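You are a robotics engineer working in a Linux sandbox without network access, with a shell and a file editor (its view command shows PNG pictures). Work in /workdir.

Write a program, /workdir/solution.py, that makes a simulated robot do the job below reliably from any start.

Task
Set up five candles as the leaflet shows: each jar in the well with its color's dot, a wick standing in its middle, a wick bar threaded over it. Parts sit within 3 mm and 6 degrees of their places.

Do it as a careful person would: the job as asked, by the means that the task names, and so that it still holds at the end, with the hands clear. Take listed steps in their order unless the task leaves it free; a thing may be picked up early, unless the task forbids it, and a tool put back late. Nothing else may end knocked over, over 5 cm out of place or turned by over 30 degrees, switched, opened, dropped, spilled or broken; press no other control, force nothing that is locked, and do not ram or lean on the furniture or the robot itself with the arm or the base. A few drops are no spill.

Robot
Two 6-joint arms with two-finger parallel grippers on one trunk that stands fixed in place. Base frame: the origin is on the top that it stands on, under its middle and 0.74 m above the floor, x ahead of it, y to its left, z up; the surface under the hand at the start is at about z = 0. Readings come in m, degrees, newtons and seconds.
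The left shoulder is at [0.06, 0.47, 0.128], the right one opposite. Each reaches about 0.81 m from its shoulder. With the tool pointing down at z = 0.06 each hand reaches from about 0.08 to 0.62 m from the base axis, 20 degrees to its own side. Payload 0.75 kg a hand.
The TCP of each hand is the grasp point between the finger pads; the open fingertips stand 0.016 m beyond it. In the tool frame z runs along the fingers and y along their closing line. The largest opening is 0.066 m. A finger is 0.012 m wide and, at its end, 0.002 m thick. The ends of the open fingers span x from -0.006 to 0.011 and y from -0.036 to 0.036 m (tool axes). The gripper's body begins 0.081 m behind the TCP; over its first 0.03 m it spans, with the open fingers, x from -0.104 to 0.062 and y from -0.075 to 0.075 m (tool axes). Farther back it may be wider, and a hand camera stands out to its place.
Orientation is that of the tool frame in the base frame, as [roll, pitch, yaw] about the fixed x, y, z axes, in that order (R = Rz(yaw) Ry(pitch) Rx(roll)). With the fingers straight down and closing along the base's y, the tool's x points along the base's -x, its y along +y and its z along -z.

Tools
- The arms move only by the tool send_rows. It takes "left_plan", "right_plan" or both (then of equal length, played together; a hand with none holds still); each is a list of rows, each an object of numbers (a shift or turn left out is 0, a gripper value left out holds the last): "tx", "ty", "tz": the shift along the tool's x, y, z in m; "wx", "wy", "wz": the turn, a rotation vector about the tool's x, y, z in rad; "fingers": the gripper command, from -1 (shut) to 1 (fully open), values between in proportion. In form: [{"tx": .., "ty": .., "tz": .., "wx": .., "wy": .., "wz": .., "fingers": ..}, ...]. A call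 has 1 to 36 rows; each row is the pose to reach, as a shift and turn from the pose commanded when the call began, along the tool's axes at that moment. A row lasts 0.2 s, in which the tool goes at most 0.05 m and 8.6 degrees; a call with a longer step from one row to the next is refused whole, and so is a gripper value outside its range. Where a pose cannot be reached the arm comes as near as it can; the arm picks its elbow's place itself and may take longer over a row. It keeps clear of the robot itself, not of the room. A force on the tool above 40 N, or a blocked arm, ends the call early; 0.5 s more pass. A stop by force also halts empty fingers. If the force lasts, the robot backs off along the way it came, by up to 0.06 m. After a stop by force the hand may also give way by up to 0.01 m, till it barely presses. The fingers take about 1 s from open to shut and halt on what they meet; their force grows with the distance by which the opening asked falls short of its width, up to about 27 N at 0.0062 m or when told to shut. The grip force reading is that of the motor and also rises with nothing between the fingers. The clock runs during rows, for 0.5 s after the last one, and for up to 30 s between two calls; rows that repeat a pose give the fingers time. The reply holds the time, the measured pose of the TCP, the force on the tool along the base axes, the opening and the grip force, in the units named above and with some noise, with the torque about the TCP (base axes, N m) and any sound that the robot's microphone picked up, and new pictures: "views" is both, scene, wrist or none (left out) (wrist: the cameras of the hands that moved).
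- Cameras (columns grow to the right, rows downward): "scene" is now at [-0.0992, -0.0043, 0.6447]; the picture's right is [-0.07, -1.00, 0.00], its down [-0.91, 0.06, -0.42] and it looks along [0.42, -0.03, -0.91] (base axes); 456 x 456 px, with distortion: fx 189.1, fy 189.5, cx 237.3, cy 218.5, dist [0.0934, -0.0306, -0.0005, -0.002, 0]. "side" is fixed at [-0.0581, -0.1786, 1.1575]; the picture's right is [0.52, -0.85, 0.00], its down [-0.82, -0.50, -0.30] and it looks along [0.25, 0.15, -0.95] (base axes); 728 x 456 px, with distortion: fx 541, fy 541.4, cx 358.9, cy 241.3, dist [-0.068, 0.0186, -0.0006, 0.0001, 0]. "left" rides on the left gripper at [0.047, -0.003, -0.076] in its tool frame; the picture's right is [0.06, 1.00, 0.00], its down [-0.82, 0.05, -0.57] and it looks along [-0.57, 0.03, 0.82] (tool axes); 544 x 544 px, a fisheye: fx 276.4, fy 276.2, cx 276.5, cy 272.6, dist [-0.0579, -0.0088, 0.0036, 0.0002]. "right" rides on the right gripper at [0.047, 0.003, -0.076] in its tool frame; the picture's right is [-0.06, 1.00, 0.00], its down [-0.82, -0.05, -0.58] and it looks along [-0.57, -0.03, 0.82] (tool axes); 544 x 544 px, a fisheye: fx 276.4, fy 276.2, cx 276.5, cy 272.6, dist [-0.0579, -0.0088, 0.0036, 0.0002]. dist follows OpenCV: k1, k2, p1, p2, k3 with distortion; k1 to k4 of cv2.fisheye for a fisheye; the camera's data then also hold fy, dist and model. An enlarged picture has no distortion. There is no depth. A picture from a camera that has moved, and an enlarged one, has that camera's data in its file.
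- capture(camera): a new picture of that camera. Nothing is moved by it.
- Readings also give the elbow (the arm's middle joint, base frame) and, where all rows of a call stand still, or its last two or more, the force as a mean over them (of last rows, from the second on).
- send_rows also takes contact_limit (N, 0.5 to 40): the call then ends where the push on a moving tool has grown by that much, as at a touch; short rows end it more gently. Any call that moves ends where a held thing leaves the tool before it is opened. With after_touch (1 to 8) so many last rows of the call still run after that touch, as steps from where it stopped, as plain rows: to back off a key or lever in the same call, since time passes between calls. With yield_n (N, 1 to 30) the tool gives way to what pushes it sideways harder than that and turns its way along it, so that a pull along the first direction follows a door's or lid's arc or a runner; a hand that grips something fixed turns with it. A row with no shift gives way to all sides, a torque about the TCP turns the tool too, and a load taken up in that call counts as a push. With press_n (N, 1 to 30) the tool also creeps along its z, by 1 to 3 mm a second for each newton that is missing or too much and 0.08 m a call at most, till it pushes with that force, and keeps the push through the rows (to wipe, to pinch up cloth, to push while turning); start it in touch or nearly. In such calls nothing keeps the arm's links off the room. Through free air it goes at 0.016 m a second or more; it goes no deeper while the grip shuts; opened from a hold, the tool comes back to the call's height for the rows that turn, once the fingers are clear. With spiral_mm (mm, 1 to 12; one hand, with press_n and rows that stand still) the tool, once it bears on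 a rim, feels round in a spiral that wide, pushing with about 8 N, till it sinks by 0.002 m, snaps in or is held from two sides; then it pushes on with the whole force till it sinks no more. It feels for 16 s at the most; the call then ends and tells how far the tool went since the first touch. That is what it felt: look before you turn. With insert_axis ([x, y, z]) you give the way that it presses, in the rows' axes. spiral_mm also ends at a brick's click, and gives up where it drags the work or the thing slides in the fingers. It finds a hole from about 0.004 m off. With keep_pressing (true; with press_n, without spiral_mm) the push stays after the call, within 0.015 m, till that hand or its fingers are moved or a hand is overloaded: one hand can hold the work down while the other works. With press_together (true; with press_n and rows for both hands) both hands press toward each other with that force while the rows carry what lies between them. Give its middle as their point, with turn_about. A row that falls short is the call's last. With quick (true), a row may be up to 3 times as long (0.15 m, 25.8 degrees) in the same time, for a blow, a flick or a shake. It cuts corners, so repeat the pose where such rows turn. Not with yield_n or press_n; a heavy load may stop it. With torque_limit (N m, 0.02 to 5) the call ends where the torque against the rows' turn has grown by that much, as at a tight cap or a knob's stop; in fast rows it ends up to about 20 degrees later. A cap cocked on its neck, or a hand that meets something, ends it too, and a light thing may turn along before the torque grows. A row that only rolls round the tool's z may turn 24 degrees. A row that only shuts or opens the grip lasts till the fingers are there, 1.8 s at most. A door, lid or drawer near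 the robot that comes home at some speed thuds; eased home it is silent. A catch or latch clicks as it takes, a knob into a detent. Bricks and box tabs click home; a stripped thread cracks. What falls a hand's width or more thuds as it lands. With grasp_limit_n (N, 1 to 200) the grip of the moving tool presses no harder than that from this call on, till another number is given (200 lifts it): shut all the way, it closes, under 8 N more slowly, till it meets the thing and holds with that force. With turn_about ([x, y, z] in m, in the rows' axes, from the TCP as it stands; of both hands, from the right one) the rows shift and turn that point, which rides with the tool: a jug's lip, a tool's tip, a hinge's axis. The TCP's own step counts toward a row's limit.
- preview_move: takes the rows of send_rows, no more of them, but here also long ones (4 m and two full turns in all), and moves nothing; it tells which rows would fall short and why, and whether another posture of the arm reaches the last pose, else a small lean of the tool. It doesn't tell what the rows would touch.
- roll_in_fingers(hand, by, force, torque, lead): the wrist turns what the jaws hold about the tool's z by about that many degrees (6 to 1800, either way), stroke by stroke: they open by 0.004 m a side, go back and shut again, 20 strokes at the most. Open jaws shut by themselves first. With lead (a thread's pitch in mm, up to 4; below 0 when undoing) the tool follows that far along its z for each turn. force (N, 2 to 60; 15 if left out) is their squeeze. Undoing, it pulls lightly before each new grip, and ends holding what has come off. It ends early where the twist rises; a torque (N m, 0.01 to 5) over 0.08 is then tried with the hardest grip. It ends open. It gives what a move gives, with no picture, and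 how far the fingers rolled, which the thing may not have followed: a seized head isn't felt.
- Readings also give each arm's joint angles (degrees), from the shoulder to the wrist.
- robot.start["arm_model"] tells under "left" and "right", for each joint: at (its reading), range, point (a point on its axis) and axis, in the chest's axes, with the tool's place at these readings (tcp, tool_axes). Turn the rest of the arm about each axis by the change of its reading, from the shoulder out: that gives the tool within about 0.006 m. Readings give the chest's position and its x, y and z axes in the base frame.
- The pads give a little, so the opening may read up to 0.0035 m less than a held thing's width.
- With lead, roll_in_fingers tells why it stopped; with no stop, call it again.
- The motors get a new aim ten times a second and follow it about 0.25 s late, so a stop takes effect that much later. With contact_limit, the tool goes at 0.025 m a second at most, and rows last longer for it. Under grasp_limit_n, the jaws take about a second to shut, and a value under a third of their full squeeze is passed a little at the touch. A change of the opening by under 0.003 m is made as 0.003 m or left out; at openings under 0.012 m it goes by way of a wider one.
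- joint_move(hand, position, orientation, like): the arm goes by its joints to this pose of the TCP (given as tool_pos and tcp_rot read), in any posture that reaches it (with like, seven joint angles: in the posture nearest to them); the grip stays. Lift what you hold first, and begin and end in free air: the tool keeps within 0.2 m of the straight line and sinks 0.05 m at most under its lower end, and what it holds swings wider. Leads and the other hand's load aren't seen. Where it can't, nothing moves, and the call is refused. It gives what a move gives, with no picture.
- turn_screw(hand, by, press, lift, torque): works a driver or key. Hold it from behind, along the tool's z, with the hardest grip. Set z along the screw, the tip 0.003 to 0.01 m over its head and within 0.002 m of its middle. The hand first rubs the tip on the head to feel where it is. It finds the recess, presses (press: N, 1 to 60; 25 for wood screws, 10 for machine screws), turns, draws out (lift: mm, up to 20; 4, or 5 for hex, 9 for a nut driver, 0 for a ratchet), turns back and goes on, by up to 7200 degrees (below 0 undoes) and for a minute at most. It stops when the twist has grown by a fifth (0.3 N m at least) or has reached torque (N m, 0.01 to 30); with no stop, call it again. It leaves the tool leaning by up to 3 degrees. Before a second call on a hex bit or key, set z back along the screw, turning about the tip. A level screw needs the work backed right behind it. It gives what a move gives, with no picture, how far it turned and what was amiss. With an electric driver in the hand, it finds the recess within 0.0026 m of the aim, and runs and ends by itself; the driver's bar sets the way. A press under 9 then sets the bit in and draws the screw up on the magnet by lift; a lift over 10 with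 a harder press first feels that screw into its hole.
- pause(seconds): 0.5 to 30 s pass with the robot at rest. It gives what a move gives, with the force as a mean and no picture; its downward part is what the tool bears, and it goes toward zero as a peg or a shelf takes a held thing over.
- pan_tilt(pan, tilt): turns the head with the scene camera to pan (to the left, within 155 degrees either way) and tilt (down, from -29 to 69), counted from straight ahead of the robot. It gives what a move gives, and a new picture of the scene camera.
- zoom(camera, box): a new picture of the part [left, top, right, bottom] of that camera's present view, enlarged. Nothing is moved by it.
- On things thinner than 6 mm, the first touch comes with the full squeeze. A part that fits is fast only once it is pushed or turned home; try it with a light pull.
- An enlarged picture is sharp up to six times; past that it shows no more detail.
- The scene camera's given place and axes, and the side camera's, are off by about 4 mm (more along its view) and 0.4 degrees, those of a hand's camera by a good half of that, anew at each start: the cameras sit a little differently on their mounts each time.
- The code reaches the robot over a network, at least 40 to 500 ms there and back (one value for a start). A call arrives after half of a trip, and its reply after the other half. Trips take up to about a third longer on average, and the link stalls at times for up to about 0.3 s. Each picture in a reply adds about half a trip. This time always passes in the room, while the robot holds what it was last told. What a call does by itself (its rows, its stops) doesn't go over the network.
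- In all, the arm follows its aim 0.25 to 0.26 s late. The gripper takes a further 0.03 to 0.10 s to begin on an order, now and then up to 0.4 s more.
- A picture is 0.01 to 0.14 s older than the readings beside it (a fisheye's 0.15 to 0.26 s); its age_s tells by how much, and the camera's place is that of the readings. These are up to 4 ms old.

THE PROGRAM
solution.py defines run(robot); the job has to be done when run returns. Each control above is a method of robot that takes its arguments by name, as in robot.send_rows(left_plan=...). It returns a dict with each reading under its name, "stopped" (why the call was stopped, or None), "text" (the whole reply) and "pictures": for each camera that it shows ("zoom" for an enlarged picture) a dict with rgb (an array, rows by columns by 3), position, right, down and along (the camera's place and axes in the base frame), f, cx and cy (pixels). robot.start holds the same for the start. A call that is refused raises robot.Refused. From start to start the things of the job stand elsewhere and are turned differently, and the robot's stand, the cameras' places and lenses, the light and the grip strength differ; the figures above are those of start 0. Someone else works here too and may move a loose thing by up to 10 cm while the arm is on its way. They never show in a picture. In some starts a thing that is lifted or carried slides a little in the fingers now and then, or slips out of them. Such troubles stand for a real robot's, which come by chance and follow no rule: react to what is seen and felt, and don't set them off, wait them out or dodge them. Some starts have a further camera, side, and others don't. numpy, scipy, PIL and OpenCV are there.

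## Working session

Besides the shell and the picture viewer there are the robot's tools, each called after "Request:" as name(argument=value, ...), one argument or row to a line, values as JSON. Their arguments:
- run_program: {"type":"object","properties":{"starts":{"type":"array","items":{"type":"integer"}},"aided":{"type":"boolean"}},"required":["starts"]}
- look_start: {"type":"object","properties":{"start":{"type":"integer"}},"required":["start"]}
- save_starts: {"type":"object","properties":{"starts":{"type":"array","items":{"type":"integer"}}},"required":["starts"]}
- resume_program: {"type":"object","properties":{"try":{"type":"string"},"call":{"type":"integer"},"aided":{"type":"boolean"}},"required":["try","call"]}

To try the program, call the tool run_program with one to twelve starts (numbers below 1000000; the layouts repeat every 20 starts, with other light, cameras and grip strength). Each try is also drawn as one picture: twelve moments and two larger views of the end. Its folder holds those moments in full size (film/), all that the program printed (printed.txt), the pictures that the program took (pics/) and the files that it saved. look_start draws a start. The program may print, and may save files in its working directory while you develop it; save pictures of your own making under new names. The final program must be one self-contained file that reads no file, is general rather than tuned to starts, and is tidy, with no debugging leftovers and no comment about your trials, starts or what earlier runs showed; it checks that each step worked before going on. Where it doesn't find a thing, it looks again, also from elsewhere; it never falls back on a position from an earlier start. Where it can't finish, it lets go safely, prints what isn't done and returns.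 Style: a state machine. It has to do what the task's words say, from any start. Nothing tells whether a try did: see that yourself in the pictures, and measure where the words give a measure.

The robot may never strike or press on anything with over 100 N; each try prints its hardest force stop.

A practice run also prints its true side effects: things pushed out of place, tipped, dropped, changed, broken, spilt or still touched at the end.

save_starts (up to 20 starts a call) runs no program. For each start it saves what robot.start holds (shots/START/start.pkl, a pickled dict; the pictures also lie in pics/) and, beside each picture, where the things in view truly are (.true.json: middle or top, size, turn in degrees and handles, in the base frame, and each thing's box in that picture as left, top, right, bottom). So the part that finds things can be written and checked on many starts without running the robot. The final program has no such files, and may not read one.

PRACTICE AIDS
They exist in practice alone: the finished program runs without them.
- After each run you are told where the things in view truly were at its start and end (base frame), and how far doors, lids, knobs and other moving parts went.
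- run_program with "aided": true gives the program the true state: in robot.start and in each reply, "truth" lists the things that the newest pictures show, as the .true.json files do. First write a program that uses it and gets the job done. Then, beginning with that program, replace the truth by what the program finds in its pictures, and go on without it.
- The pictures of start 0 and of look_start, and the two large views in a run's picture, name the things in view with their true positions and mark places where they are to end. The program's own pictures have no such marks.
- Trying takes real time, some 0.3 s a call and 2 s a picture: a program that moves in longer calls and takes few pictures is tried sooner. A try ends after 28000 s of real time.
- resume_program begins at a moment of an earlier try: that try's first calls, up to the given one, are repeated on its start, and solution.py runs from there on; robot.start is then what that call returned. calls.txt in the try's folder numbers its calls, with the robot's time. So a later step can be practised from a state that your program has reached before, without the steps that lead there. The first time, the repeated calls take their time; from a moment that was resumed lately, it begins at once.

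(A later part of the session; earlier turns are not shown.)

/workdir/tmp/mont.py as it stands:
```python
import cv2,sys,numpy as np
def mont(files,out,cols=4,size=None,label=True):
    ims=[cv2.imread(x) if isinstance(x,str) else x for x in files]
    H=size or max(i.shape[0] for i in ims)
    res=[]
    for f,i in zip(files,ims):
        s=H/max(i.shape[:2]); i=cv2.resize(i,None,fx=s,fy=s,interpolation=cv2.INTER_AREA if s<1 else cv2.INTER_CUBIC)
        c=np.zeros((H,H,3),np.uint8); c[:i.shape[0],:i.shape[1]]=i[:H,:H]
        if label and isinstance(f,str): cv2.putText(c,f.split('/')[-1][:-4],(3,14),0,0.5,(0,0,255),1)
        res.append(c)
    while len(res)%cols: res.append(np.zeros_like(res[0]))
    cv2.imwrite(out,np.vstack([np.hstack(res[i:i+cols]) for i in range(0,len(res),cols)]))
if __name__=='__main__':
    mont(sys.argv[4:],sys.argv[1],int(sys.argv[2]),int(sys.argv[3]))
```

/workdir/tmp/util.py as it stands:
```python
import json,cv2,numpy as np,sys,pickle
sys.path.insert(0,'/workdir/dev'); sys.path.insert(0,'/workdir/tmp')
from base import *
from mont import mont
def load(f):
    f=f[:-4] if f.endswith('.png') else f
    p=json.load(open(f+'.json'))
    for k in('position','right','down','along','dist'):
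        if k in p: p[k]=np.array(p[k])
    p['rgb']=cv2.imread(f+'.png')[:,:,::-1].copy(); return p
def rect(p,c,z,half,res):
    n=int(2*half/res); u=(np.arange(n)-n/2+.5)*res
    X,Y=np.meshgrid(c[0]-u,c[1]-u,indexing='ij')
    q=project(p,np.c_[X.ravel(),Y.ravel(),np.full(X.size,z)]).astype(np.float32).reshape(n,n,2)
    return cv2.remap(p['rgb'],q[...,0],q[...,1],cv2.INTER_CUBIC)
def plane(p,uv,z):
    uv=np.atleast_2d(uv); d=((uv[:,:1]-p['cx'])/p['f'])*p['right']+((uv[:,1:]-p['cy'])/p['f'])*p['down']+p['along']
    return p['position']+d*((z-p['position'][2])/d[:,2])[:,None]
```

Request:
run_program(
  starts=[0,19,1,6,8,12],
)

```text
start 0: the program ran to its end; ended at 321 s after 203 calls; force stops 0; side effects: none; picture: runs/006_start0/film.png
truly, at the start (base frame, m): red candle jar middle [0.394, -0.389, 0.031], turned 82.0 degrees; waxed wick middle [0.314, -0.097, 0.051], turned -86.0 degrees; wick bar middle [0.412, -0.128, 0.008], turned -133.0 degrees; yellow candle jar middle [0.334, -0.512, 0.031], turned 169.0 degrees; waxed wick middle [0.317, -0.137, 0.051], turned -86.0 degrees; wick bar middle [0.022, 0.228, 0.008], turned 32.0 degrees; green candle jar middle [0.16, 0.364, 0.031], turned -16.0 degrees; waxed wick middle [0.32, -0.177, 0.051], turned -86.0 degrees; wick bar middle [0.304, 0.117, 0.008], turned 100.0 degrees; blue candle jar middle [0.253, 0.213, 0.031], turned -61.0 degrees; waxed wick middle [0.323, -0.216, 0.051], turned -86.0 degrees; wick bar middle [0.379, 0.242, 0.008], turned 27.0 degrees; purple candle jar middle [0.437, 0.342, 0.031], turned 29.0 degrees; waxed wick middle [0.326, -0.256, 0.051], turned -86.0 degrees; wick bar middle [0.403, 0.029, 0.008], turned -59.0 degrees; leaflet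 middle [0.553, -0.418, 0.133], turned -92.0 degrees
truly, at the end (base frame, m): red candle jar middle [0.394, -0.389, 0.031], turned 82.0 degrees; waxed wick middle [0.314, -0.097, 0.051], turned -86.0 degrees; wick bar middle [0.412, -0.128, 0.008], turned -133.0 degrees; yellow candle jar middle [0.334, -0.512, 0.031], turned 169.0 degrees; waxed wick middle [0.317, -0.137, 0.051], turned -86.0 degrees; wick bar middle [0.022, 0.228, 0.008], turned 32.0 degrees; green candle jar middle [0.16, 0.364, 0.031], turned -16.0 degrees; waxed wick middle [0.32, -0.177, 0.051], turned -86.0 degrees; wick bar middle [0.304, 0.117, 0.008], turned 100.0 degrees; blue candle jar middle [0.253, 0.213, 0.031], turned -61.0 degrees; waxed wick middle [0.323, -0.216, 0.051], turned -86.0 degrees; wick bar middle [0.379, 0.242, 0.008], turned 27.0 degrees; purple candle jar middle [0.437, 0.342, 0.031], turned 29.0 degrees; waxed wick middle [0.326, -0.256, 0.051], turned -86.0 degrees; wick bar middle [0.403, 0.029, 0.008], turned -59.0 degrees; red mosaic tile middle [0.207, 0.55, 0.008], turned -65.0 degrees
y([ -0.1418,   0.8414, -12.3487]), array([-1.8357,  0.6645,  0.4321]))
right (array([-1.8794, -0.8757, -5.7183]), array([-0.6021,  0.3845, -0.1888]))
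right (array([-0.1059,  0.6803, -7.5842]), array([-1.4603,  0.6832, -0.2901]))
right (array([ 0.3315, -1.6045, -6.4697]), array([-1.0873,  0.1551,  0.167 ]))
right (array([-0.1749,  1.7986, -2.6637]), array([-0.7955,  0.427 , -0.3211]))
right (array([ 1.4045, -3.4433, -6.8455]), array([-0.9487,  0.0029,  0.3402]))
left (array([-0.6109,  2.9945, -7.9285]), array([0.7755, 0.2906, 0.0901]))
left (array([  0.7843,  -2.032 , -18.1472]), array([ 2.0336,  0.6842, -0.152 ]))
left (array([-0.1413,  3.593 , -7.0945]), array([1.2004, 0.413 , 0.4417]))
left (array([ -0.4218,  -1.4004, -17.0084]), array([ 1.8211,  0.9406, -0.1133]))
left (array([-0.5433,  3.5474, -6.5894]), array([1.0526, 0.4391, 0.0702]))
left (array([-1.04  ,  2.2319, -6.8449]), array([ 0.8161,  0.4896, -0.3916]))
left (array([ -1.6684,   0.2211, -11.6794]), array([1.1593, 0.6424, 0.0396]))
left (array([  1.3026,  -0.818 , -18.6386]), array([ 2.4322,  0.7498, -0.1598]))
left (array([-0.1504,  1.5141, -5.4572]), array([0.3829, 0.1412, 0.3424]))
left (array([-1.6821, -0.8434, -5.7508]), array([ 0.7067,  0.2979, -0.2624]))
left (array([  1.5423,  -1.5743, -22.7988]), array([2.7842, 0.6602, 0.3518]))
left (array([ -1.3592,   1.0915, -21.5829]), array([ 2.0638,  1.6695, -0.4647]))
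left (array([  0.7672,  -0.6296, -21.9117]), array([2.5582, 1.5856, 0.5631]))
left (array([ -0.1823,   0.0112, -13.8901]), array([ 1.748 ,  1.0094, -0.621 ]))
left (array([-0.6744,  2.5926, -4.1455]), array([0.6918, 0.4022, 0.4053]))
left (array([  0.6003,  -1.1435, -16.3162]), array([ 1.7395,  0.8865, -0.3483]))
left (array([ -0.059 ,   0.8842, -14.0793]), array([1.9178, 0.9515, 0.3416]))
left (array([-0.8871,  1.3781, -7.0224]), array([ 0.9   ,  0.4429, -0.4289]))
left (array([  0.5914,  -3.214 , -20.2972]), array([ 2.4544,  0.519 , -0.2483]))
left (array([ -1.7055,   1.0966, -10.2261]), array([ 1.3729,  0.6963, -0.4028]))
left (array([-1.0185,  1.3874, -6.57  ]), array([ 0.7943,  0.118 , -0.3515]))
left (array([ 1.4992, -1.2869, -7.5856]), array([1.3595, 0.9539, 0.2846]))
left (array([-0.1935,  1.0916, -5.2705]), array([0.7262, 0.4721, 0.2928]))
left (array([  0.9153,  -2.4277, -12.2151]), array([ 1.5962,  1.0462, -0.5258]))
left (array([-3.2892,  2.1815, -4.8672]), array([ 0.8006,  0.8292, -0.0827]))
left (array([-0.064 ,  1.0083, -7.7154]), array([ 1.8671,  0.8623, -0.0027]))

start 19: the program ran to its end; ended at 372 s after 203 calls; force stops 0; side effects: none; picture: runs/006_start19/film.png
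truly, at the start (base frame, m): red candle jar middle [0.083, -0.309, 0.031], turned -136.0 degrees; waxed wick middle [0.336, -0.146, 0.051], turned -80.0 degrees; wick bar middle [0.304, 0.194, 0.008], turned 43.0 degrees; yellow candle jar middle [0.247, -0.451, 0.031], turned 72.0 degrees; waxed wick middle [0.343, -0.185, 0.051], turned -80.0 degrees; wick bar middle [0.511, 0.17, 0.008], turned 105.0 degrees; green candle jar middle [0.152, 0.255, 0.031], turned -128.0 degrees; waxed wick middle [0.35, -0.225, 0.051], turned -80.0 degrees; wick bar middle [0.316, 0.074, 0.008], turned -20.0 degrees; blue candle jar middle [0.252, 0.324, 0.031], turned 113.0 degrees; waxed wick middle [0.357, -0.264, 0.051], turned -80.0 degrees; wick bar middle [0.335, -0.004, 0.008], turned 4.0 degrees; purple candle jar middle [0.343, 0.364, 0.031], turned -108.0 degrees; waxed wick middle [0.363, -0.303, 0.051], turned -80.0 degrees; wick bar middle [0.326, -0.056, 0.008], turned 1.0 degrees; pouring slate middle [0.204, -0.1, 0.009], turned -90.0 degrees
truly, at the end (base frame, m): red candle jar middle [0.083, -0.309, 0.031], turned -136.0 degrees; waxed wick middle [0.336, -0.146, 0.051], turned -80.0 degrees; wick bar middle [0.304, 0.194, 0.008], turned 43.0 degrees; yellow candle jar middle [0.247, -0.451, 0.031], turned 72.0 degrees; waxed wick middle [0.343, -0.185, 0.051], turned -80.0 degrees; wick bar middle [0.511, 0.17, 0.008], turned 105.0 degrees; green candle jar middle [0.152, 0.255, 0.031], turned -128.0 degrees; waxed wick middle [0.35, -0.225, 0.051], turned -80.0 degrees; wick bar middle [0.316, 0.074, 0.008], turned -20.0 degrees; blue candle jar middle [0.252, 0.324, 0.031], turned 113.0 degrees; waxed wick middle [0.357, -0.264, 0.051], turned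 -80.0 degrees; wick bar middle [0.335, -0.004, 0.008], turned 4.0 degrees; purple candle jar middle [0.343, 0.364, 0.031], turned -108.0 degrees; waxed wick middle [0.363, -0.303, 0.051], turned -80.0 degrees; wick bar middle [0.326, -0.056, 0.008], turned 1.0 degrees; red mosaic tile middle [0.207, 0.5, 0.008], turned -65.0 degrees
 (array([  0.5582,   0.7414, -10.8487]), array([-1.9839,  0.4992,  0.3384]))
right (array([-1.8794, -1.4757, -7.1183]), array([-0.7416,  0.5588, -0.0795]))
right (array([-0.4059, -0.9197, -7.0842]), array([-1.4704,  0.9073, -0.3749]))
right (array([ 0.4315, -1.7045, -8.0697]), array([-1.1723,  0.1035,  0.0663]))
right (array([-0.5749,  1.3986, -2.3637]), array([-0.3669,  0.4812, -0.0089]))
right (array([-0.6955, -1.2433, -8.2455]), array([-0.8462,  0.1755,  0.2416]))
left (array([-0.1109,  3.0945, -7.2285]), array([0.9895, 0.3454, 0.2245]))
left (array([ -0.3157,  -2.232 , -16.9472]), array([ 2.027 ,  0.3946, -0.541 ]))
left (array([ 0.0587,  3.993 , -7.4945]), array([1.0019, 0.3883, 0.4413]))
left (array([  1.3782,  -2.9004, -18.0084]), array([1.962 , 1.1152, 0.0696]))
left (array([-2.4433,  3.0474, -5.4894]), array([ 1.3409,  0.354 , -0.0279]))
left (array([-1.14  ,  2.5319, -6.5449]), array([ 0.9294,  0.5743, -0.2904]))
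left (array([-1.7684,  0.1211, -9.1794]), array([1.0445, 0.8369, 0.2428]))
left (array([  1.5026,  -1.118 , -20.8386]), array([ 2.415 ,  0.6513, -0.1578]))
left (array([-0.2504,  1.7141, -4.8572]), array([0.8028, 0.1905, 0.4091]))
left (array([-1.8821,  0.0566, -6.4508]), array([ 0.6917,  0.6022, -0.5869]))
left (array([  3.0423,  -1.0743, -21.9988]), array([3.0223, 0.4492, 0.2618]))
left (array([ -0.5592,   0.7915, -21.2829]), array([ 2.3424,  1.5198, -0.4655]))
left (array([  0.9672,  -1.1296, -22.6117]), array([2.4288, 1.4343, 0.5435]))
left (array([  0.2177,  -1.0888, -14.4901]), array([ 1.9593,  1.3519, -0.3242]))
left (array([-0.8744,  2.9926, -3.9455]), array([0.7803, 0.5824, 0.6056]))
left (array([  0.7003,  -0.5435, -17.1162]), array([ 2.0536,  0.8592, -0.2452]))
left (array([ -0.159 ,  -0.0158, -16.8793]), array([2.2682, 0.7272, 0.4247]))
left (array([ 0.3129,  1.3781, -6.4224]), array([ 1.0316,  0.4062, -0.1973]))
left (array([  1.3914,  -3.414 , -21.0972]), array([ 2.4011,  0.4331, -0.3379]))
left (array([ -1.0055,  -0.3034, -10.3261]), array([ 1.6032,  0.9737, -0.4035]))
left (array([-1.2185,  1.7874, -6.67  ]), array([ 0.8615,  0.328 , -0.4847]))
left (array([ 0.3992, -1.5869, -7.9856]), array([1.5031, 0.6997, 0.4477]))
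left (array([-1.7935, -0.1084, -6.5705]), array([0.6386, 0.2915, 0.0936]))
left (array([  1.1153,  -1.8277, -10.6151]), array([ 1.7471,  1.1745, -0.3557]))
left (array([-2.4892,  0.9815, -4.4672]), array([ 0.6192,  0.4204, -0.0819]))
left (array([-1.464 ,  0.1083, -9.0154]), array([1.534 , 0.576 , 0.1183]))

start 1: the program ran to its end; ended at 322 s after 203 calls; force stops 0; side effects: none; picture: runs/006_start1/film.png
truly, at the start (base frame, m): red candle jar middle [0.377, -0.425, 0.031], turned -48.0 degrees; waxed wick middle [0.381, -0.182, 0.051], turned -85.0 degrees; wick bar middle [0.376, 0.067, 0.008], turned 87.0 degrees; yellow candle jar middle [0.264, -0.506, 0.031], turned -89.0 degrees; waxed wick middle [0.384, -0.222, 0.051], turned -85.0 degrees; wick bar middle [0.366, -0.055, 0.008], turned 163.0 degrees; green candle jar middle [0.103, 0.248, 0.031], turned 80.0 degrees; waxed wick middle [0.387, -0.262, 0.051], turned -85.0 degrees; wick bar middle [0.381, -0.001, 0.008], turned 1.0 degrees; blue candle jar middle [0.358, 0.198, 0.031], turned -89.0 degrees; waxed wick middle [0.391, -0.302, 0.051], turned -85.0 degrees; wick bar middle [0.48, -0.114, 0.008], turned -64.0 degrees; purple candle jar middle [0.299, 0.322, 0.031], turned -76.0 degrees; waxed wick middle [0.394, -0.342, 0.051], turned -85.0 degrees; wick bar middle [0.494, 0.005, 0.008], turned -84.0 degrees; pouring slate middle [0.254, -0.1, 0.009], turned -90.0 degrees
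truly, at the end (base frame, m): red candle jar middle [0.377, -0.425, 0.031], turned -48.0 degrees; waxed wick middle [0.381, -0.182, 0.051], turned -85.0 degrees; wick bar middle [0.376, 0.067, 0.008], turned 87.0 degrees; yellow candle jar middle [0.264, -0.506, 0.031], turned -89.0 degrees; waxed wick middle [0.384, -0.222, 0.051], turned -85.0 degrees; wick bar middle [0.366, -0.055, 0.008], turned 163.0 degrees; green candle jar middle [0.103, 0.248, 0.031], turned 80.0 degrees; waxed wick middle [0.387, -0.262, 0.051], turned -85.0 degrees; wick bar middle [0.381, -0.001, 0.008], turned 1.0 degrees; blue candle jar middle [0.358, 0.198, 0.031], turned -89.0 degrees; waxed wick middle [0.391, -0.302, 0.051], turned -85.0 degrees; wick bar middle [0.48, -0.114, 0.008], turned -64.0 degrees; purple candle jar middle [0.299, 0.322, 0.031], turned -76.0 degrees; waxed wick middle [0.394, -0.342, 0.051], turned -85.0 degrees; wick bar middle [0.494, 0.005, 0.008], turned -84.0 degrees; red mosaic tile middle [0.257, 0.5, 0.008], turned -65.0 degrees

right (array([  0.4582,   0.7414, -12.3487]), array([-1.862 ,  0.568 ,  0.4305]))
right (array([-2.2794, -1.5757, -5.4183]), array([-0.3869,  0.3275, -0.0057]))
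right (array([ 0.4941,  0.1803, -8.3842]), array([-1.5963,  0.721 , -0.2028]))
right (array([ 1.1315, -0.5045, -7.7697]), array([-0.9822, -0.0168,  0.3686]))
right (array([-0.6749,  1.7986, -3.6637]), array([-0.31  ,  0.3989,  0.0911]))
right (array([ 0.2045, -1.7433, -6.3455]), array([-1.0682,  0.1907,  0.319 ]))
left (array([ 0.2891,  4.1945, -7.8285]), array([1.0633, 0.2262, 0.2428]))
left (array([  1.1843,  -2.332 , -18.3472]), array([ 2.0348,  0.6806, -0.352 ]))
left (array([ 0.0587,  4.493 , -7.8945]), array([1.2881, 0.5211, 0.3202]))
left (array([  1.4782,  -1.3004, -18.1084]), array([1.8402, 1.044 , 0.2775]))
left (array([-0.5433,  3.6474, -7.6894]), array([1.0798, 0.532 , 0.0452]))
left (array([ 0.16  ,  2.1319, -6.4449]), array([0.7852, 0.2946, 0.0097]))
left (array([ -1.5684,   0.7211, -12.2794]), array([1.3437, 0.8578, 0.2447]))
left (array([  2.6026,   0.382 , -20.1386]), array([2.5634, 0.9339, 0.0315]))
left (array([ 0.2496,  1.4141, -4.9572]), array([0.7407, 0.1116, 0.3095]))
left (array([-1.1821,  0.2566, -6.3508]), array([ 0.7607,  0.4821, -0.5116]))
left (array([  3.2423,  -1.1743, -24.0988]), array([2.7489, 0.521 , 0.2515]))
left (array([ -0.3592,   0.5915, -20.9829]), array([ 2.411 ,  1.4471, -0.4657]))
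left (array([  0.2672,  -1.5296, -22.1117]), array([2.7362, 1.1642, 0.1529]))
left (array([  0.0177,  -0.0888, -14.8901]), array([ 1.8846,  1.0419, -0.533 ]))
left (array([-1.0744,  3.0926, -5.8455]), array([0.7819, 0.5803, 0.3056]))
left (array([  0.3003,  -1.2435, -17.2162]), array([ 1.7387,  0.888 , -0.2483]))
left (array([ -0.959 ,   0.6842, -14.5793]), array([2.0809, 0.6803, 0.2729]))
left (array([ 0.0129,  1.7781, -6.4224]), array([ 0.7347,  0.3489, -0.1903]))
left (array([ -0.5086,  -2.214 , -20.7972]), array([ 2.5076,  0.6049, -0.1588]))
left (array([-1.0055, -0.9034, -9.9261]), array([ 1.623 ,  1.174 , -0.3061]))
left (array([-2.0185,  1.0874, -7.17  ]), array([ 0.6473,  0.3949, -0.2018]))
left (array([-0.1008, -1.6869, -7.2856]), array([1.4947, 0.9179, 0.3057]))
left (array([-1.0935,  0.1916, -6.0705]), array([0.6826, 0.1587, 0.1772]))
left (array([  0.1153,  -0.8277, -12.5151]), array([ 1.8127,  1.0943, -0.5539]))
left (array([-2.8892,  1.6815, -4.6672]), array([ 0.8052,  0.7293, -0.082 ]))
left (array([ -0.264 ,  -1.5917, -10.1154]), array([1.9382, 0.9831, 0.0159]))

start 6: the program ran to its end; ended at 342 s after 203 calls; force stops 0; side effects: none; picture: runs/006_start6/film.png
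truly, at the start (base frame, m): red candle jar middle [0.254, -0.541, 0.031], turned -176.0 degrees; waxed wick middle [0.395, -0.152, 0.051], turned -104.0 degrees; wick bar middle [0.363, 0.051, 0.008], turned -26.0 degrees; yellow candle jar middle [0.346, -0.533, 0.031], turned -10.0 degrees; waxed wick middle [0.386, -0.19, 0.051], turned -104.0 degrees; wick bar middle [0.496, 0.117, 0.008], turned 126.0 degrees; green candle jar middle [0.28, 0.219, 0.031], turned -13.0 degrees; waxed wick middle [0.376, -0.229, 0.051], turned -104.0 degrees; wick bar middle [0.368, 0.188, 0.008], turned 123.0 degrees; blue candle jar middle [0.472, 0.273, 0.031], turned -18.0 degrees; waxed wick middle [0.367, -0.268, 0.051], turned -104.0 degrees; wick bar middle [0.457, -0.071, 0.008], turned -84.0 degrees; purple candle jar middle [0.36, 0.391, 0.031], turned -167.0 degrees; waxed wick middle [0.358, -0.307, 0.051], turned -104.0 degrees; wick bar middle [0.374, -0.091, 0.008], turned 8.0 degrees; pouring slate middle [0.254, -0.1, 0.009], turned -90.0 degrees
truly, at the end (base frame, m): red candle jar middle [0.254, -0.541, 0.031], turned -176.0 degrees; waxed wick middle [0.395, -0.152, 0.051], turned -104.0 degrees; wick bar middle [0.363, 0.051, 0.008], turned -26.0 degrees; yellow candle jar middle [0.346, -0.533, 0.031], turned -10.0 degrees; waxed wick middle [0.386, -0.19, 0.051], turned -104.0 degrees; wick bar middle [0.496, 0.117, 0.008], turned 126.0 degrees; green candle jar middle [0.28, 0.219, 0.031], turned -13.0 degrees; waxed wick middle [0.376, -0.229, 0.051], turned -104.0 degrees; wick bar middle [0.368, 0.188, 0.008], turned 123.0 degrees; blue candle jar middle [0.472, 0.273, 0.031], turned -18.0 degrees; waxed wick middle [0.367, -0.268, 0.051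], turned -104.0 degrees; wick bar middle [0.457, -0.071, 0.008], turned -84.0 degrees; purple candle jar middle [0.36, 0.391, 0.031], turned -167.0 degrees; waxed wick middle [0.358, -0.307, 0.051], turned -104.0 degrees; wick bar middle [0.374, -0.091, 0.008], turned 8.0 degrees; red mosaic tile middle [0.257, 0.5, 0.008], turned -65.0 degrees
ght (array([ -0.2418,   0.3414, -11.2487]), array([-1.863 ,  0.5648,  0.6304]))
right (array([-2.1794, -2.6757, -7.0183]), array([-0.5046,  0.4053, -0.1971]))
right (array([-0.8059, -0.1197, -7.2842]), array([-1.1627,  0.9632, -0.235 ]))
right (array([ 0.0315, -1.3045, -7.8697]), array([-0.897 ,  0.0399, -0.1309]))
right (array([-0.2749,  2.6986, -2.2637]), array([-0.5243,  0.3714, -0.0654]))
right (array([ 1.0045, -2.9433, -7.3455]), array([-0.9146, -0.1331,  0.2507]))
left (array([ 1.8891,  1.1945, -9.0285]), array([0.9671, 0.2487, 0.3252]))
left (array([ -0.0157,  -3.132 , -16.8472]), array([ 1.7437,  0.4068, -0.3363]))
left (array([ 0.3587,  4.793 , -7.5945]), array([1.2008, 0.4119, 0.3417]))
left (array([  0.4782,  -4.1004, -16.5084]), array([1.773 , 0.7529, 0.3051]))
left (array([-1.8433,  1.1474, -6.3894]), array([ 0.9574,  0.4654, -0.1304]))
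left (array([-0.64  ,  2.9319, -6.1449]), array([1.0118, 0.4641, 0.1123]))
left (array([ -1.9684,   0.9211, -13.8794]), array([1.3514, 0.7568, 0.1427]))
left (array([  1.8026,   0.882 , -18.7386]), array([2.2341, 0.7883, 0.0493]))
left (array([ 0.6496,  2.0141, -5.7572]), array([0.9274, 0.347 , 0.4082]))
left (array([-2.1821,  0.2566, -6.1508]), array([ 0.6217,  0.7235, -0.4624]))
left (array([  0.7423,  -1.9743, -22.7988]), array([2.6622, 0.4729, 0.3489]))
left (array([ -1.6592,   0.2915, -19.7829]), array([ 2.1265,  1.3103, -0.6642]))
left (array([  1.0672,  -1.4296, -21.5117]), array([2.5827, 1.2995, 0.3482]))
left (array([ -0.3823,  -0.5888, -12.8901]), array([ 1.6633,  1.0643, -0.5098]))
left (array([-1.1744,  3.2926, -6.6455]), array([1.0939, 0.537 , 0.5082]))
left (array([  0.2003,  -0.7435, -16.0162]), array([ 1.8219,  1.0664, -0.5504]))
left (array([  0.141 ,   0.5842, -13.9793]), array([1.8696, 0.7343, 0.3195]))
left (array([-1.1871,  2.6781, -7.2224]), array([ 0.932 ,  0.5774, -0.3992]))
left (array([ -0.2086,  -2.114 , -19.9972]), array([ 2.3702,  0.5728, -0.2498]))
left (array([-1.0055, -0.3034, -8.6261]), array([ 1.4835,  0.784 , -0.5024]))
left (array([-2.0185,  2.0874, -7.47  ]), array([ 0.8771,  0.2314, -0.3681]))
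left (array([ 1.5992, -1.0869, -6.5856]), array([1.1862, 0.8545, 0.1844]))
left (array([-1.4935,  0.3916, -5.7705]), array([ 0.6391,  0.2904, -0.1064]))
left (array([  1.4153,  -0.8277, -10.9151]), array([ 1.5326,  1.1234, -0.5275]))
left (array([-2.4892,  0.7815, -4.8672]), array([0.8045, 0.73  , 0.018 ]))
left (array([-1.364 , -0.7917, -8.8154]), array([ 1.6543,  0.4985, -0.1595]))

start 8: the program ran to its end; ended at 340 s after 203 calls; force stops 0; side effects: none; picture: runs/006_start8/film.png
truly, at the start (base frame, m): red candle jar middle [0.215, -0.502, 0.031], turned -80.0 degrees; waxed wick middle [0.358, -0.194, 0.051], turned -86.0 degrees; wick bar middle [0.369, -0.006, 0.008], turned -168.0 degrees; yellow candle jar middle [0.341, -0.448, 0.031], turned -153.0 degrees; waxed wick middle [0.361, -0.234, 0.051], turned -86.0 degrees; wick bar middle [0.396, 0.224, 0.008], turned -87.0 degrees; green candle jar middle [0.068, 0.137, 0.031], turned 37.0 degrees; waxed wick middle [0.364, -0.274, 0.051], turned -86.0 degrees; wick bar middle [0.319, -0.115, 0.008], turned -59.0 degrees; blue candle jar middle [0.324, 0.101, 0.031], turned 120.0 degrees; waxed wick middle [0.367, -0.314, 0.051], turned -86.0 degrees; wick bar middle [0.309, -0.047, 0.008], turned -178.0 degrees; purple candle jar middle [0.224, 0.234, 0.031], turned 158.0 degrees; waxed wick middle [0.37, -0.354, 0.051], turned -86.0 degrees; wick bar middle [0.474, 0.086, 0.008], turned 39.0 degrees; pouring slate middle [0.204, -0.1, 0.009], turned -90.0 degrees
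truly, at the end (base frame, m): red candle jar middle [0.215, -0.502, 0.031], turned -80.0 degrees; waxed wick middle [0.358, -0.194, 0.051], turned -86.0 degrees; wick bar middle [0.369, -0.006, 0.008], turned -168.0 degrees; yellow candle jar middle [0.341, -0.448, 0.031], turned -153.0 degrees; waxed wick middle [0.361, -0.234, 0.051], turned -86.0 degrees; wick bar middle [0.396, 0.224, 0.008], turned -87.0 degrees; green candle jar middle [0.068, 0.137, 0.031], turned 37.0 degrees; waxed wick middle [0.364, -0.274, 0.051], turned -86.0 degrees; wick bar middle [0.319, -0.115, 0.008], turned -59.0 degrees; blue candle jar middle [0.324, 0.101, 0.031], turned 120.0 degrees; waxed wick middle [0.367, -0.314, 0.051], turned -86.0 degrees; wick bar middle [0.309, -0.047, 0.008], turned -178.0 degrees; purple candle jar middle [0.224, 0.234, 0.031], turned 158.0 degrees; waxed wick middle [0.37, -0.354, 0.051], turned -86.0 degrees; wick bar middle [0.474, 0.086, 0.008], turned 39.0 degrees; red mosaic tile middle [0.207, 0.5, 0.008], turned -65.0 degrees
ght (array([ -0.0418,   0.5414, -12.1487]), array([-2.2214,  0.7644,  0.6713]))
right (array([-1.6794, -1.4757, -6.4183]), array([-0.4838,  0.3075, -0.1975]))
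right (array([ 0.2941, -0.9197, -8.4842]), array([-1.6443,  0.8097, -0.3019]))
right (array([ 0.6315, -0.9045, -7.0697]), array([-0.8971,  0.0391, -0.0309]))
right (array([-0.2749,  2.1986, -2.9637]), array([-0.6032,  0.316 ,  0.0064]))
right (array([ 1.0045, -1.8433, -5.3455]), array([-0.5902,  0.023 ,  0.1744]))
left (array([ 0.3891,  2.6945, -7.2285]), array([0.8713, 0.2696, 0.2077]))
left (array([ -0.5157,  -2.432 , -17.9472]), array([ 2.0306,  0.5394, -0.3464]))
left (array([-0.2413,  4.493 , -7.5945]), array([1.289 , 0.5188, 0.1202]))
left (array([  0.7782,  -3.0004, -18.2084]), array([1.7749, 0.7483, 0.0051]))
left (array([-2.7433,  2.5474, -6.2894]), array([ 1.3001,  0.5668, -0.1781]))
left (array([-0.74  ,  2.2319, -6.3449]), array([ 0.8994,  0.3773, -0.1889]))
left (array([ -2.2684,   0.1211, -12.3794]), array([ 1.2602,  0.6469, -0.1599]))
left (array([  2.0026,  -0.618 , -19.3386]), array([ 2.6296,  0.7129, -0.2689]))
left (array([-0.1504,  1.4141, -5.3572]), array([0.5078, 0.2971, 0.242 ]))
left (array([-1.3821,  0.2566, -6.3508]), array([ 0.567 ,  0.5389, -0.2128]))
left (array([  1.8423,  -1.0743, -22.3988]), array([2.7484, 0.5234, 0.3515]))
left (array([ -1.0592,  -0.3085, -20.5829]), array([ 2.2656,  1.3098, -0.4647]))
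left (array([  1.5672,  -0.8296, -22.8117]), array([2.4411, 1.2914, 0.4359]))
left (array([  0.5177,  -0.5888, -14.3901]), array([ 1.9392,  1.1247, -0.6339]))
left (array([-1.0744,  2.8926, -3.2455]), array([0.6921, 0.4016, 0.3053]))
left (array([  0.5003,  -1.4435, -16.5162]), array([1.8162, 1.0759, 0.0495]))
left (array([  0.041 ,   0.4842, -14.9793]), array([2.0109, 0.9759, 0.4672]))
left (array([-0.9871,  2.2781, -6.3224]), array([ 0.7347,  0.3489, -0.1903]))
left (array([  0.0914,  -2.814 , -21.2972]), array([ 2.5081,  0.6027, -0.2587]))
left (array([ -0.9055,  -0.1034, -10.2261]), array([ 1.5132,  1.0849, -0.3061]))
left (array([-1.4185,  1.4874, -6.47  ]), array([0.8601, 0.3318, 0.0153]))
left (array([ 0.5992, -1.6869, -8.0856]), array([1.457 , 0.781 , 0.1267]))
left (array([-1.1935,  0.3916, -5.5705]), array([0.6386, 0.2915, 0.0936]))
left (array([  0.4153,  -1.9277, -12.1151]), array([ 1.8127,  1.0943, -0.5539]))
left (array([-3.8892,  1.8815, -5.7672]), array([0.9091, 0.6349, 0.0196]))
left (array([ 0.636 , -0.7917, -9.0154]), array([1.913 , 0.6731, 0.3008]))

start 12: the program ran to its end; ended at 366 s after 203 calls; force stops 0; side effects: none; picture: runs/006_start12/film.png
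truly, at the start (base frame, m): red candle jar middle [0.356, -0.431, 0.031], turned -41.0 degrees; waxed wick middle [0.348, -0.167, 0.051], turned -85.0 degrees; wick bar middle [0.386, 0.1, 0.008], turned 10.0 degrees; yellow candle jar middle [0.212, -0.561, 0.031], turned -36.0 degrees; waxed wick middle [0.352, -0.207, 0.051], turned -85.0 degrees; wick bar middle [0.478, 0.034, 0.008], turned -174.0 degrees; green candle jar middle [0.145, 0.13, 0.031], turned -85.0 degrees; waxed wick middle [0.356, -0.247, 0.051], turned -85.0 degrees; wick bar middle [0.426, -0.097, 0.008], turned 32.0 degrees; blue candle jar middle [0.365, 0.21, 0.031], turned -66.0 degrees; waxed wick middle [0.36, -0.287, 0.051], turned -85.0 degrees; wick bar middle [0.478, -0.016, 0.008], turned 21.0 degrees; purple candle jar middle [0.398, 0.365, 0.031], turned 87.0 degrees; waxed wick middle [0.363, -0.326, 0.051], turned -85.0 degrees; wick bar middle [0.555, 0.109, 0.008], turned -60.0 degrees; pouring slate middle [0.254, -0.1, 0.009], turned -90.0 degrees
truly, at the end (base frame, m): red candle jar middle [0.356, -0.431, 0.031], turned -41.0 degrees; waxed wick middle [0.348, -0.167, 0.051], turned -85.0 degrees; wick bar middle [0.386, 0.1, 0.008], turned 10.0 degrees; yellow candle jar middle [0.212, -0.561, 0.031], turned -36.0 degrees; waxed wick middle [0.352, -0.207, 0.051], turned -85.0 degrees; wick bar middle [0.478, 0.034, 0.008], turned -174.0 degrees; green candle jar middle [0.145, 0.13, 0.031], turned -85.0 degrees; waxed wick middle [0.356, -0.247, 0.051], turned -85.0 degrees; wick bar middle [0.426, -0.097, 0.008], turned 32.0 degrees; blue candle jar middle [0.365, 0.21, 0.031], turned -66.0 degrees; waxed wick middle [0.36, -0.287, 0.051], turned -85.0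 degrees; wick bar middle [0.478, -0.016, 0.008], turned 21.0 degrees; purple candle jar middle [0.398, 0.365, 0.031], turned 87.0 degrees; waxed wick middle [0.363, -0.326, 0.051], turned -85.0 degrees; wick bar middle [0.555, 0.109, 0.008], turned -60.0 degrees; red mosaic tile middle [0.257, 0.5, 0.008], turned -65.0 degrees
 (array([ -0.2418,   0.2414, -10.8487]), array([-1.7832,  0.8575,  0.4355]))
right (array([-2.4794, -1.2757, -7.1183]), array([-0.6866,  0.7746,  0.0129]))
right (array([ 0.0941, -0.4197, -6.7842]), array([-1.5469,  0.6351, -0.3038]))
right (array([ 0.9315, -1.6045, -6.5697]), array([-0.8971,  0.0383,  0.0691]))
right (array([-0.3749,  1.1986, -2.6637]), array([-0.5815,  0.4534, -0.0652]))
right (array([ 0.9045, -1.8433, -6.0455]), array([-0.9827,  0.1406,  0.2299]))
left (array([-1.7109,  2.0945, -8.7285]), array([0.6567, 0.2166, 0.373 ]))
left (array([  0.4843,  -2.632 , -16.9472]), array([ 1.8902,  0.5404, -0.5441]))
left (array([ 1.1587,  4.593 , -6.6945]), array([1.224 , 0.2214, 0.6854]))
left (array([  0.7782,  -3.3004, -18.3084]), array([ 1.7301,  0.5528, -0.0765]))
left (array([-2.3433,  1.0474, -7.3894]), array([0.9984, 0.2523, 0.0201]))
left (array([-0.64  ,  3.7319, -7.0449]), array([ 0.8153,  0.491 , -0.1916]))
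left (array([-1.5684,  0.1211, -9.7794]), array([1.1512, 0.7441, 0.2415]))
left (array([  3.2026,   1.082 , -19.3386]), array([ 2.4957,  0.5377, -0.0602]))
left (array([ 0.1496,  2.4141, -6.2572]), array([ 0.8961, -0.0132,  0.1878]))
left (array([-0.8821,  0.1566, -6.4508]), array([ 0.8296,  0.3629, -0.3365]))
left (array([  1.6423,  -1.2743, -21.3988]), array([2.6261, 0.3383, 0.4483]))
left (array([ -0.7592,   0.9915, -19.6829]), array([ 2.0493,  1.2489, -0.2638]))
left (array([  2.0672,  -1.6296, -20.4117]), array([2.5839, 1.2973, 0.2482]))
left (array([  0.3177,   0.2112, -13.5901]), array([ 1.7462,  1.0125, -0.421 ]))
left (array([-0.0744,  1.1926, -2.6455]), array([0.2892, 0.2682, 0.4039]))
left (array([  1.1003,  -1.6435, -15.8162]), array([ 1.7806,  0.9765, -0.4494]))
left (array([  0.541 ,   0.5842, -15.5793]), array([2.0555, 0.7848, 0.671 ]))
left (array([-1.7871,  1.4781, -6.5224]), array([ 0.9994,  0.2734, -0.0272]))
left (array([  0.6914,  -5.114 , -21.0972]), array([ 2.2635,  0.4014, -0.4288]))
left (array([-0.2055, -0.2034, -9.8261]), array([ 1.4051,  0.9934, -0.5062]))
left (array([-2.0185,  1.8874, -6.37  ]), array([ 0.7783,  0.216 , -0.2682]))
left (array([ 0.3992, -1.2869, -7.3856]), array([1.2803, 0.6875, 0.5267]))
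left (array([-1.6935,  0.6916, -5.8705]), array([ 0.8155,  0.2035, -0.0402]))
left (array([  0.8153,   0.1723, -11.3151]), array([ 1.7335,  1.0362, -0.2391]))
left (array([-3.2892,  0.4815, -5.5672]), array([0.8039, 0.7307, 0.118 ]))
left (array([ 0.536 , -2.4917, -9.8154]), array([1.6997, 0.7207, 0.158 ]))
```

```bash
ls /workdir/runs
```

```text
002_start3
003_start0
004_start0
005_start0
005_start1
005_start19
006_start0
006_start1
006_start12
006_start19
006_start6
006_start8
```

```bash
cd /workdir; cat > dev/v0.py <<'E'
import numpy as np, cv2
from scipy.spatial.transform import Rotation

def unit(v):
    v = np.asarray(v, float)
    return v / np.maximum(np.linalg.norm(v, axis=-1, keepdims=True), 1e-12)
def turn(w):
    return cv2.Rodrigues(np.asarray(w, float))[0]
def turn_of(R):
    return Rotation.from_matrix(R).as_rotvec()
def pose(p=(0, 0, 0), R=np.eye(3)):
    T = np.eye(4); T[:3, :3], T[:3, 3] = R, p
    return T
def twist(x):
    return pose(x[:3], turn(x[3:]))
def twist_of(T):
    return np.r_[T[:3, 3], turn_of(T[:3, :3])]
def inv(T):
    return pose(-T[:3, :3].T @ T[:3, 3], T[:3, :3].T)
def apply(T, P):
    return np.asarray(P, float) @ T[:3, :3].T + T[:3, 3]

class View:
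    def __init__(self, pic):
        self.rgb = np.asarray(pic['rgb'], np.float32)
        self.T = pose(pic['position'], Rotation.from_matrix(np.column_stack([pic['right'], pic['down'], pic['along']])).as_matrix())
        self.f = np.array([pic['f'], pic.get('fy', pic['f'])]); self.c = np.array([pic['cx'], pic['cy']])
        self.model, self.dist = pic.get('model'), pic.get('dist')
        self.smooth = cv2.GaussianBlur(self.rgb, (0, 0), 0.8)
        self.tensor=None
    def project(self, C):
        C = np.asarray(C, float); x, y, z = C[..., 0], C[..., 1], C[..., 2]
        if self.model == 'fisheye':
            r = np.maximum(np.hypot(x, y), 1e-9); a = np.arctan2(r, z); k = self.dist; s = a * a
            g = a * (1 + s * (k[0] + s * (k[1] + s * (k[2] + s * k[3])))) / r
            u, v = x * g, y * g
        else:
            z = np.maximum(z, 1e-4); u, v = x / z, y / z
            if self.model:
                k1, k2, p1, p2, k3 = self.dist; s = np.minimum(u * u + v * v, 3.0); g = 1 + s * (k1 + s * (k2 + s * k3))
                u, v = u * g + 2 * p1 * u * v + p2 * (s + 2 * u * u), v * g + p1 * (s + 2 * v * v) + 2 * p2 * u * v
        return np.stack([u, v], -1) * self.f + self.c
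    def pixels(self, P):
        return self.project(apply(inv(self.T), P))
    def sample(self, uv, image=None):
        image = self.smooth if image is None else image
        flat = np.asarray(uv, np.float32).reshape(-1, 2); n=len(flat)
        flat = np.resize(flat, (-(-n // 1000), 1000, 2))
        out = cv2.remap(image, flat, None, cv2.INTER_LINEAR, borderMode=cv2.BORDER_REPLICATE)
        return out.reshape((-1,) + image.shape[2:])[:n].reshape(uv.shape[:-1] + image.shape[2:])
    def inside(self, uv, margin=3):
        h, w = self.rgb.shape[:2]
        ok = (uv[..., 0] > margin) & (uv[..., 1] > margin) & (uv[..., 0] < w - 1 - margin) & (uv[..., 1] < h - 1 - margin)
        if self.model == 'fisheye':
            ok &= np.linalg.norm(uv - self.c, axis=-1) < 275 - margin
        return ok

def ring(c, r, n, a0=0, a1=2*np.pi):
    a = a0 + (np.arange(n) + .5) / n * (a1 - a0); d = np.c_[np.cos(a), np.sin(a), np.zeros(n)]
    return np.asarray(c) + r * d, np.c_[-d[:, 1], d[:, 0], d[:, 2]]
def line(a, b, n):
    a, b = np.asarray(a, float), np.asarray(b, float)
    return a + ((np.arange(n) + .5) / n)[:, None] * (b - a), np.tile(unit(b - a), (n, 1))
def join(parts):
    return np.vstack([p[0] for p in parts]), np.vstack([p[1] for p in parts])

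def linearise(view, M, P, D):
    """M: model frame in camera frame."""
    uv = view.project(apply(M, P)); t = unit(view.project(apply(M, P + 1e-4 * D)) - uv)
    J = np.stack([(view.project(apply(M @ twist(e), P)) - uv) / 1e-5 for e in np.eye(6) * 1e-5], -1)
    return uv, np.c_[-t[:, 1], t[:, 0]], J

def edge_profile(view, uv, n, reach):
    s = np.arange(-reach - 1, reach + 1.01, 0.5); t = np.c_[n[:, 1], -n[:, 0]]
    prof = sum(view.sample(uv[:, None] + s[None, :, None] * n[:, None] + k * t[:, None]) for k in (-1, 0, 1)) / 3
    g = np.linalg.norm(prof[:, 2:] - prof[:, :-2], axis=-1)
    return s[1:-1], g, prof

def fit(view, M, outline, sigma, reaches=(8, 5, 3, 2), floor=2.0):
    M0 = M
    for reach in reaches:
        P, D = outline(inv(M)[:3, 3])
        uv, n, J = linearise(view, M, P, D)
        s, g, prof = edge_profile(view, uv, n, reach)
        ok = view.inside(uv, reach + 2) & (prof.max(-1).min(1) > 45)
        mid = g[:, 1:-1]; peak = (mid >= g[:, :-2]) & (mid > g[:, 2:]) & (mid > floor)
        k = np.argmax(np.sqrt(mid) * peak * np.exp(-.5 * (s[1:-1] / reach) ** 2), 1); i = np.arange(len(k))
        a, b, c = g[i, k], g[i, k + 1], g[i, k + 2]
        r = s[k + 1] + 0.25 * (a - c) / np.minimum(a - 2 * b + c, -1e-6)
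        w0 = ok * peak[i, k] * np.minimum(b / 10, 1); r = np.where(w0 > 0, r, 0)
        A = np.einsum('ni,nij->nj', n, J); x = np.zeros(6); W = np.diag(1 / np.asarray(sigma) ** 2); off = twist_of(inv(M0) @ M)
        for scale in np.geomspace(reach, max(reach / 4, 0.5), 6):
            w = w0 / (1 + ((r - A @ x) / scale) ** 2) ** 2
            H = A.T @ (A * w[:, None]) + W
            x = np.linalg.solve(H, A.T @ (w * r) - W @ off)
        M = M @ twist(x)
    res = r - A @ x; good = (w0 > 0) & (np.abs(res) < 1)
    return M, good.sum() / max(ok.sum(), 1), np.linalg.inv(H), (uv, n, res, good, ok)

def search(view, M, outline, steps, blur=2.0):
    P, D = outline(inv(M)[:3, 3]); uv, n, J = linearise(view, M, P, D)
    ok = view.inside(uv, 0); uv, n, J = uv[ok], n[ok], J[ok]
    im = view.smooth; gx, gy = cv2.Sobel(im, -1, 1, 0) / 8, cv2.Sobel(im, -1, 0, 1) / 8
    a, b = (gx * gx - gy * gy).sum(-1), 2 * (gx * gy).sum(-1)
    field = np.dstack([a, b]) / (np.hypot(a, b) + 16)[..., None]
    field *= cv2.erode((im.max(-1) > 45).astype(np.float32), np.ones((7, 7)))[..., None]
    field = cv2.GaussianBlur(field, (0, 0), blur)
    want = np.c_[n[:, 0] ** 2 - n[:, 1] ** 2, 2 * n[:, 0] * n[:, 1]]
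    score = np.concatenate([(view.sample(uv + np.einsum('nij,kj->kni', J, part), field) * want).sum(-1).mean(-1) for part in np.array_split(steps, 1 + len(steps) // 1000)])
    return M @ twist(steps[np.argmax(score)]), score.max()

WELL_R=0.02865; PITCH=0.082
def slate_outline(eye):
    parts = []
    for k in range(-2, 3):
        parts += [ring((0, k * PITCH, .018), WELL_R, 48), ring((-.044, k * PITCH, .018), .008, 20)]
    corners = np.array([(-.058, -.21), (.046, -.21), (.046, .21), (-.058, .21)])
    for a, b in zip(corners, np.roll(corners, -1, 0)):
        out = np.array([b[1] - a[1], a[0] - b[0]])
        z = 0 if (eye[:2] - a) @ out > 0 else .018
        if z: parts.append(line((*a, z), (*b, z), int(np.linalg.norm(b - a) / .006)))
    return join(parts)
def grid(*axes):
    return np.stack(np.meshgrid(*axes, indexing='ij'), -1).reshape(-1, len(axes))
E
cat > tmp/m4.py <<'E'
from util import load,mont,pickle,sys
from v0 import *
np.set_printoptions(precision=2,suppress=True,linewidth=200)
SL={0:(0.204,-0.05),19:(0.204,-0.1),1:(0.254,-0.1),6:(0.254,-0.1),8:(0.204,-0.1),12:(0.254,-0.1)}
def draw(v,d):
    im=v.rgb[:,:,::-1].astype(np.uint8).copy(); uv,n,res,good,ok=d
    for p,g,o in zip(uv,good,ok):
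        if o: cv2.circle(im,tuple(int(a*8) for a in p),8,(0,255,0) if g else (0,0,255),-1,shift=3)
    return im
if __name__=='__main__':
  out={}
  for s in SL:
    log=pickle.load(open(f'/workdir/runs/006_start{s}/log.pkl','rb')); S=pose((SL[s][0]+0.006,SL[s][1],0)); ims=[]; rec=[]
    for i,(n,k,r,cp,cR) in enumerate(log):
        if n!='capture': continue
        h=k['camera']; v=View(load(f'/workdir/runs/006_start{s}/pics/{i+1:03d}_{h}'))
        M=inv(v.T)@S
        a=np.radians(np.arange(-7,7.1,0.6)); rots=grid(a,a,np.radians([-6,-4,-2,0,2,4,6]))
        Ri=M[:3,:3].T; eye=inv(M)[:3,3]; w=rots@Ri.T; steps=np.c_[np.cross(eye,w),w]
        M1,sc=search(v,M,slate_outline,steps,3)
        M2,q,C,d=fit(v,M1,slate_outline,[.02]*3+[.1]*3,(10,8,5,3,2,2))
        T=S@inv(M2); ims.append(draw(v,d))
        rec.append((h,i,log[i-1][2],r,v.T,T,q,d[3].sum(),np.sqrt(np.mean(d[2][d[3]]**2))))
        if s==0: print(h,i,round(q,2),d[3].sum(),round(rec[-1][-1],2),(T[:3,3]-v.T[:3,3])*1000,np.degrees(turn_of(T[:3,:3]@v.T[:3,:3].T)))
    out[s]=rec
    if s==0: mont(ims[:12],'/workdir/tmp/a.png',4,480)
    print(s,np.sort([r[6] for r in rec])[:8])
  pickle.dump(out,open('/workdir/tmp/pnp.pkl','wb'))
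E
cd tmp; time python3 m4.py
```

```text
Traceback (most recent call last):
  File "/workdir/tmp/m4.py", line 16, in <module>
    h=k['camera']; v=View(load(f'/workdir/runs/006_start{s}/pics/{i+1:03d}_{h}'))
                          ~~~~^^^^^^^^^^^^^^^^^^^^^^^^^^^^^^^^^^^^^^^^^^^^^^^^^^
  File "/workdir/tmp/util.py", line 7, in load
    p=json.load(open(f+'.json'))
                ~~~~^^^^^^^^^^^
FileNotFoundError: [Errno 2] No such file or directory: '/workdir/runs/006_start0/pics/011_right.json'

real	0m0.312s
user	0m0.421s
sys	0m0.048s
```

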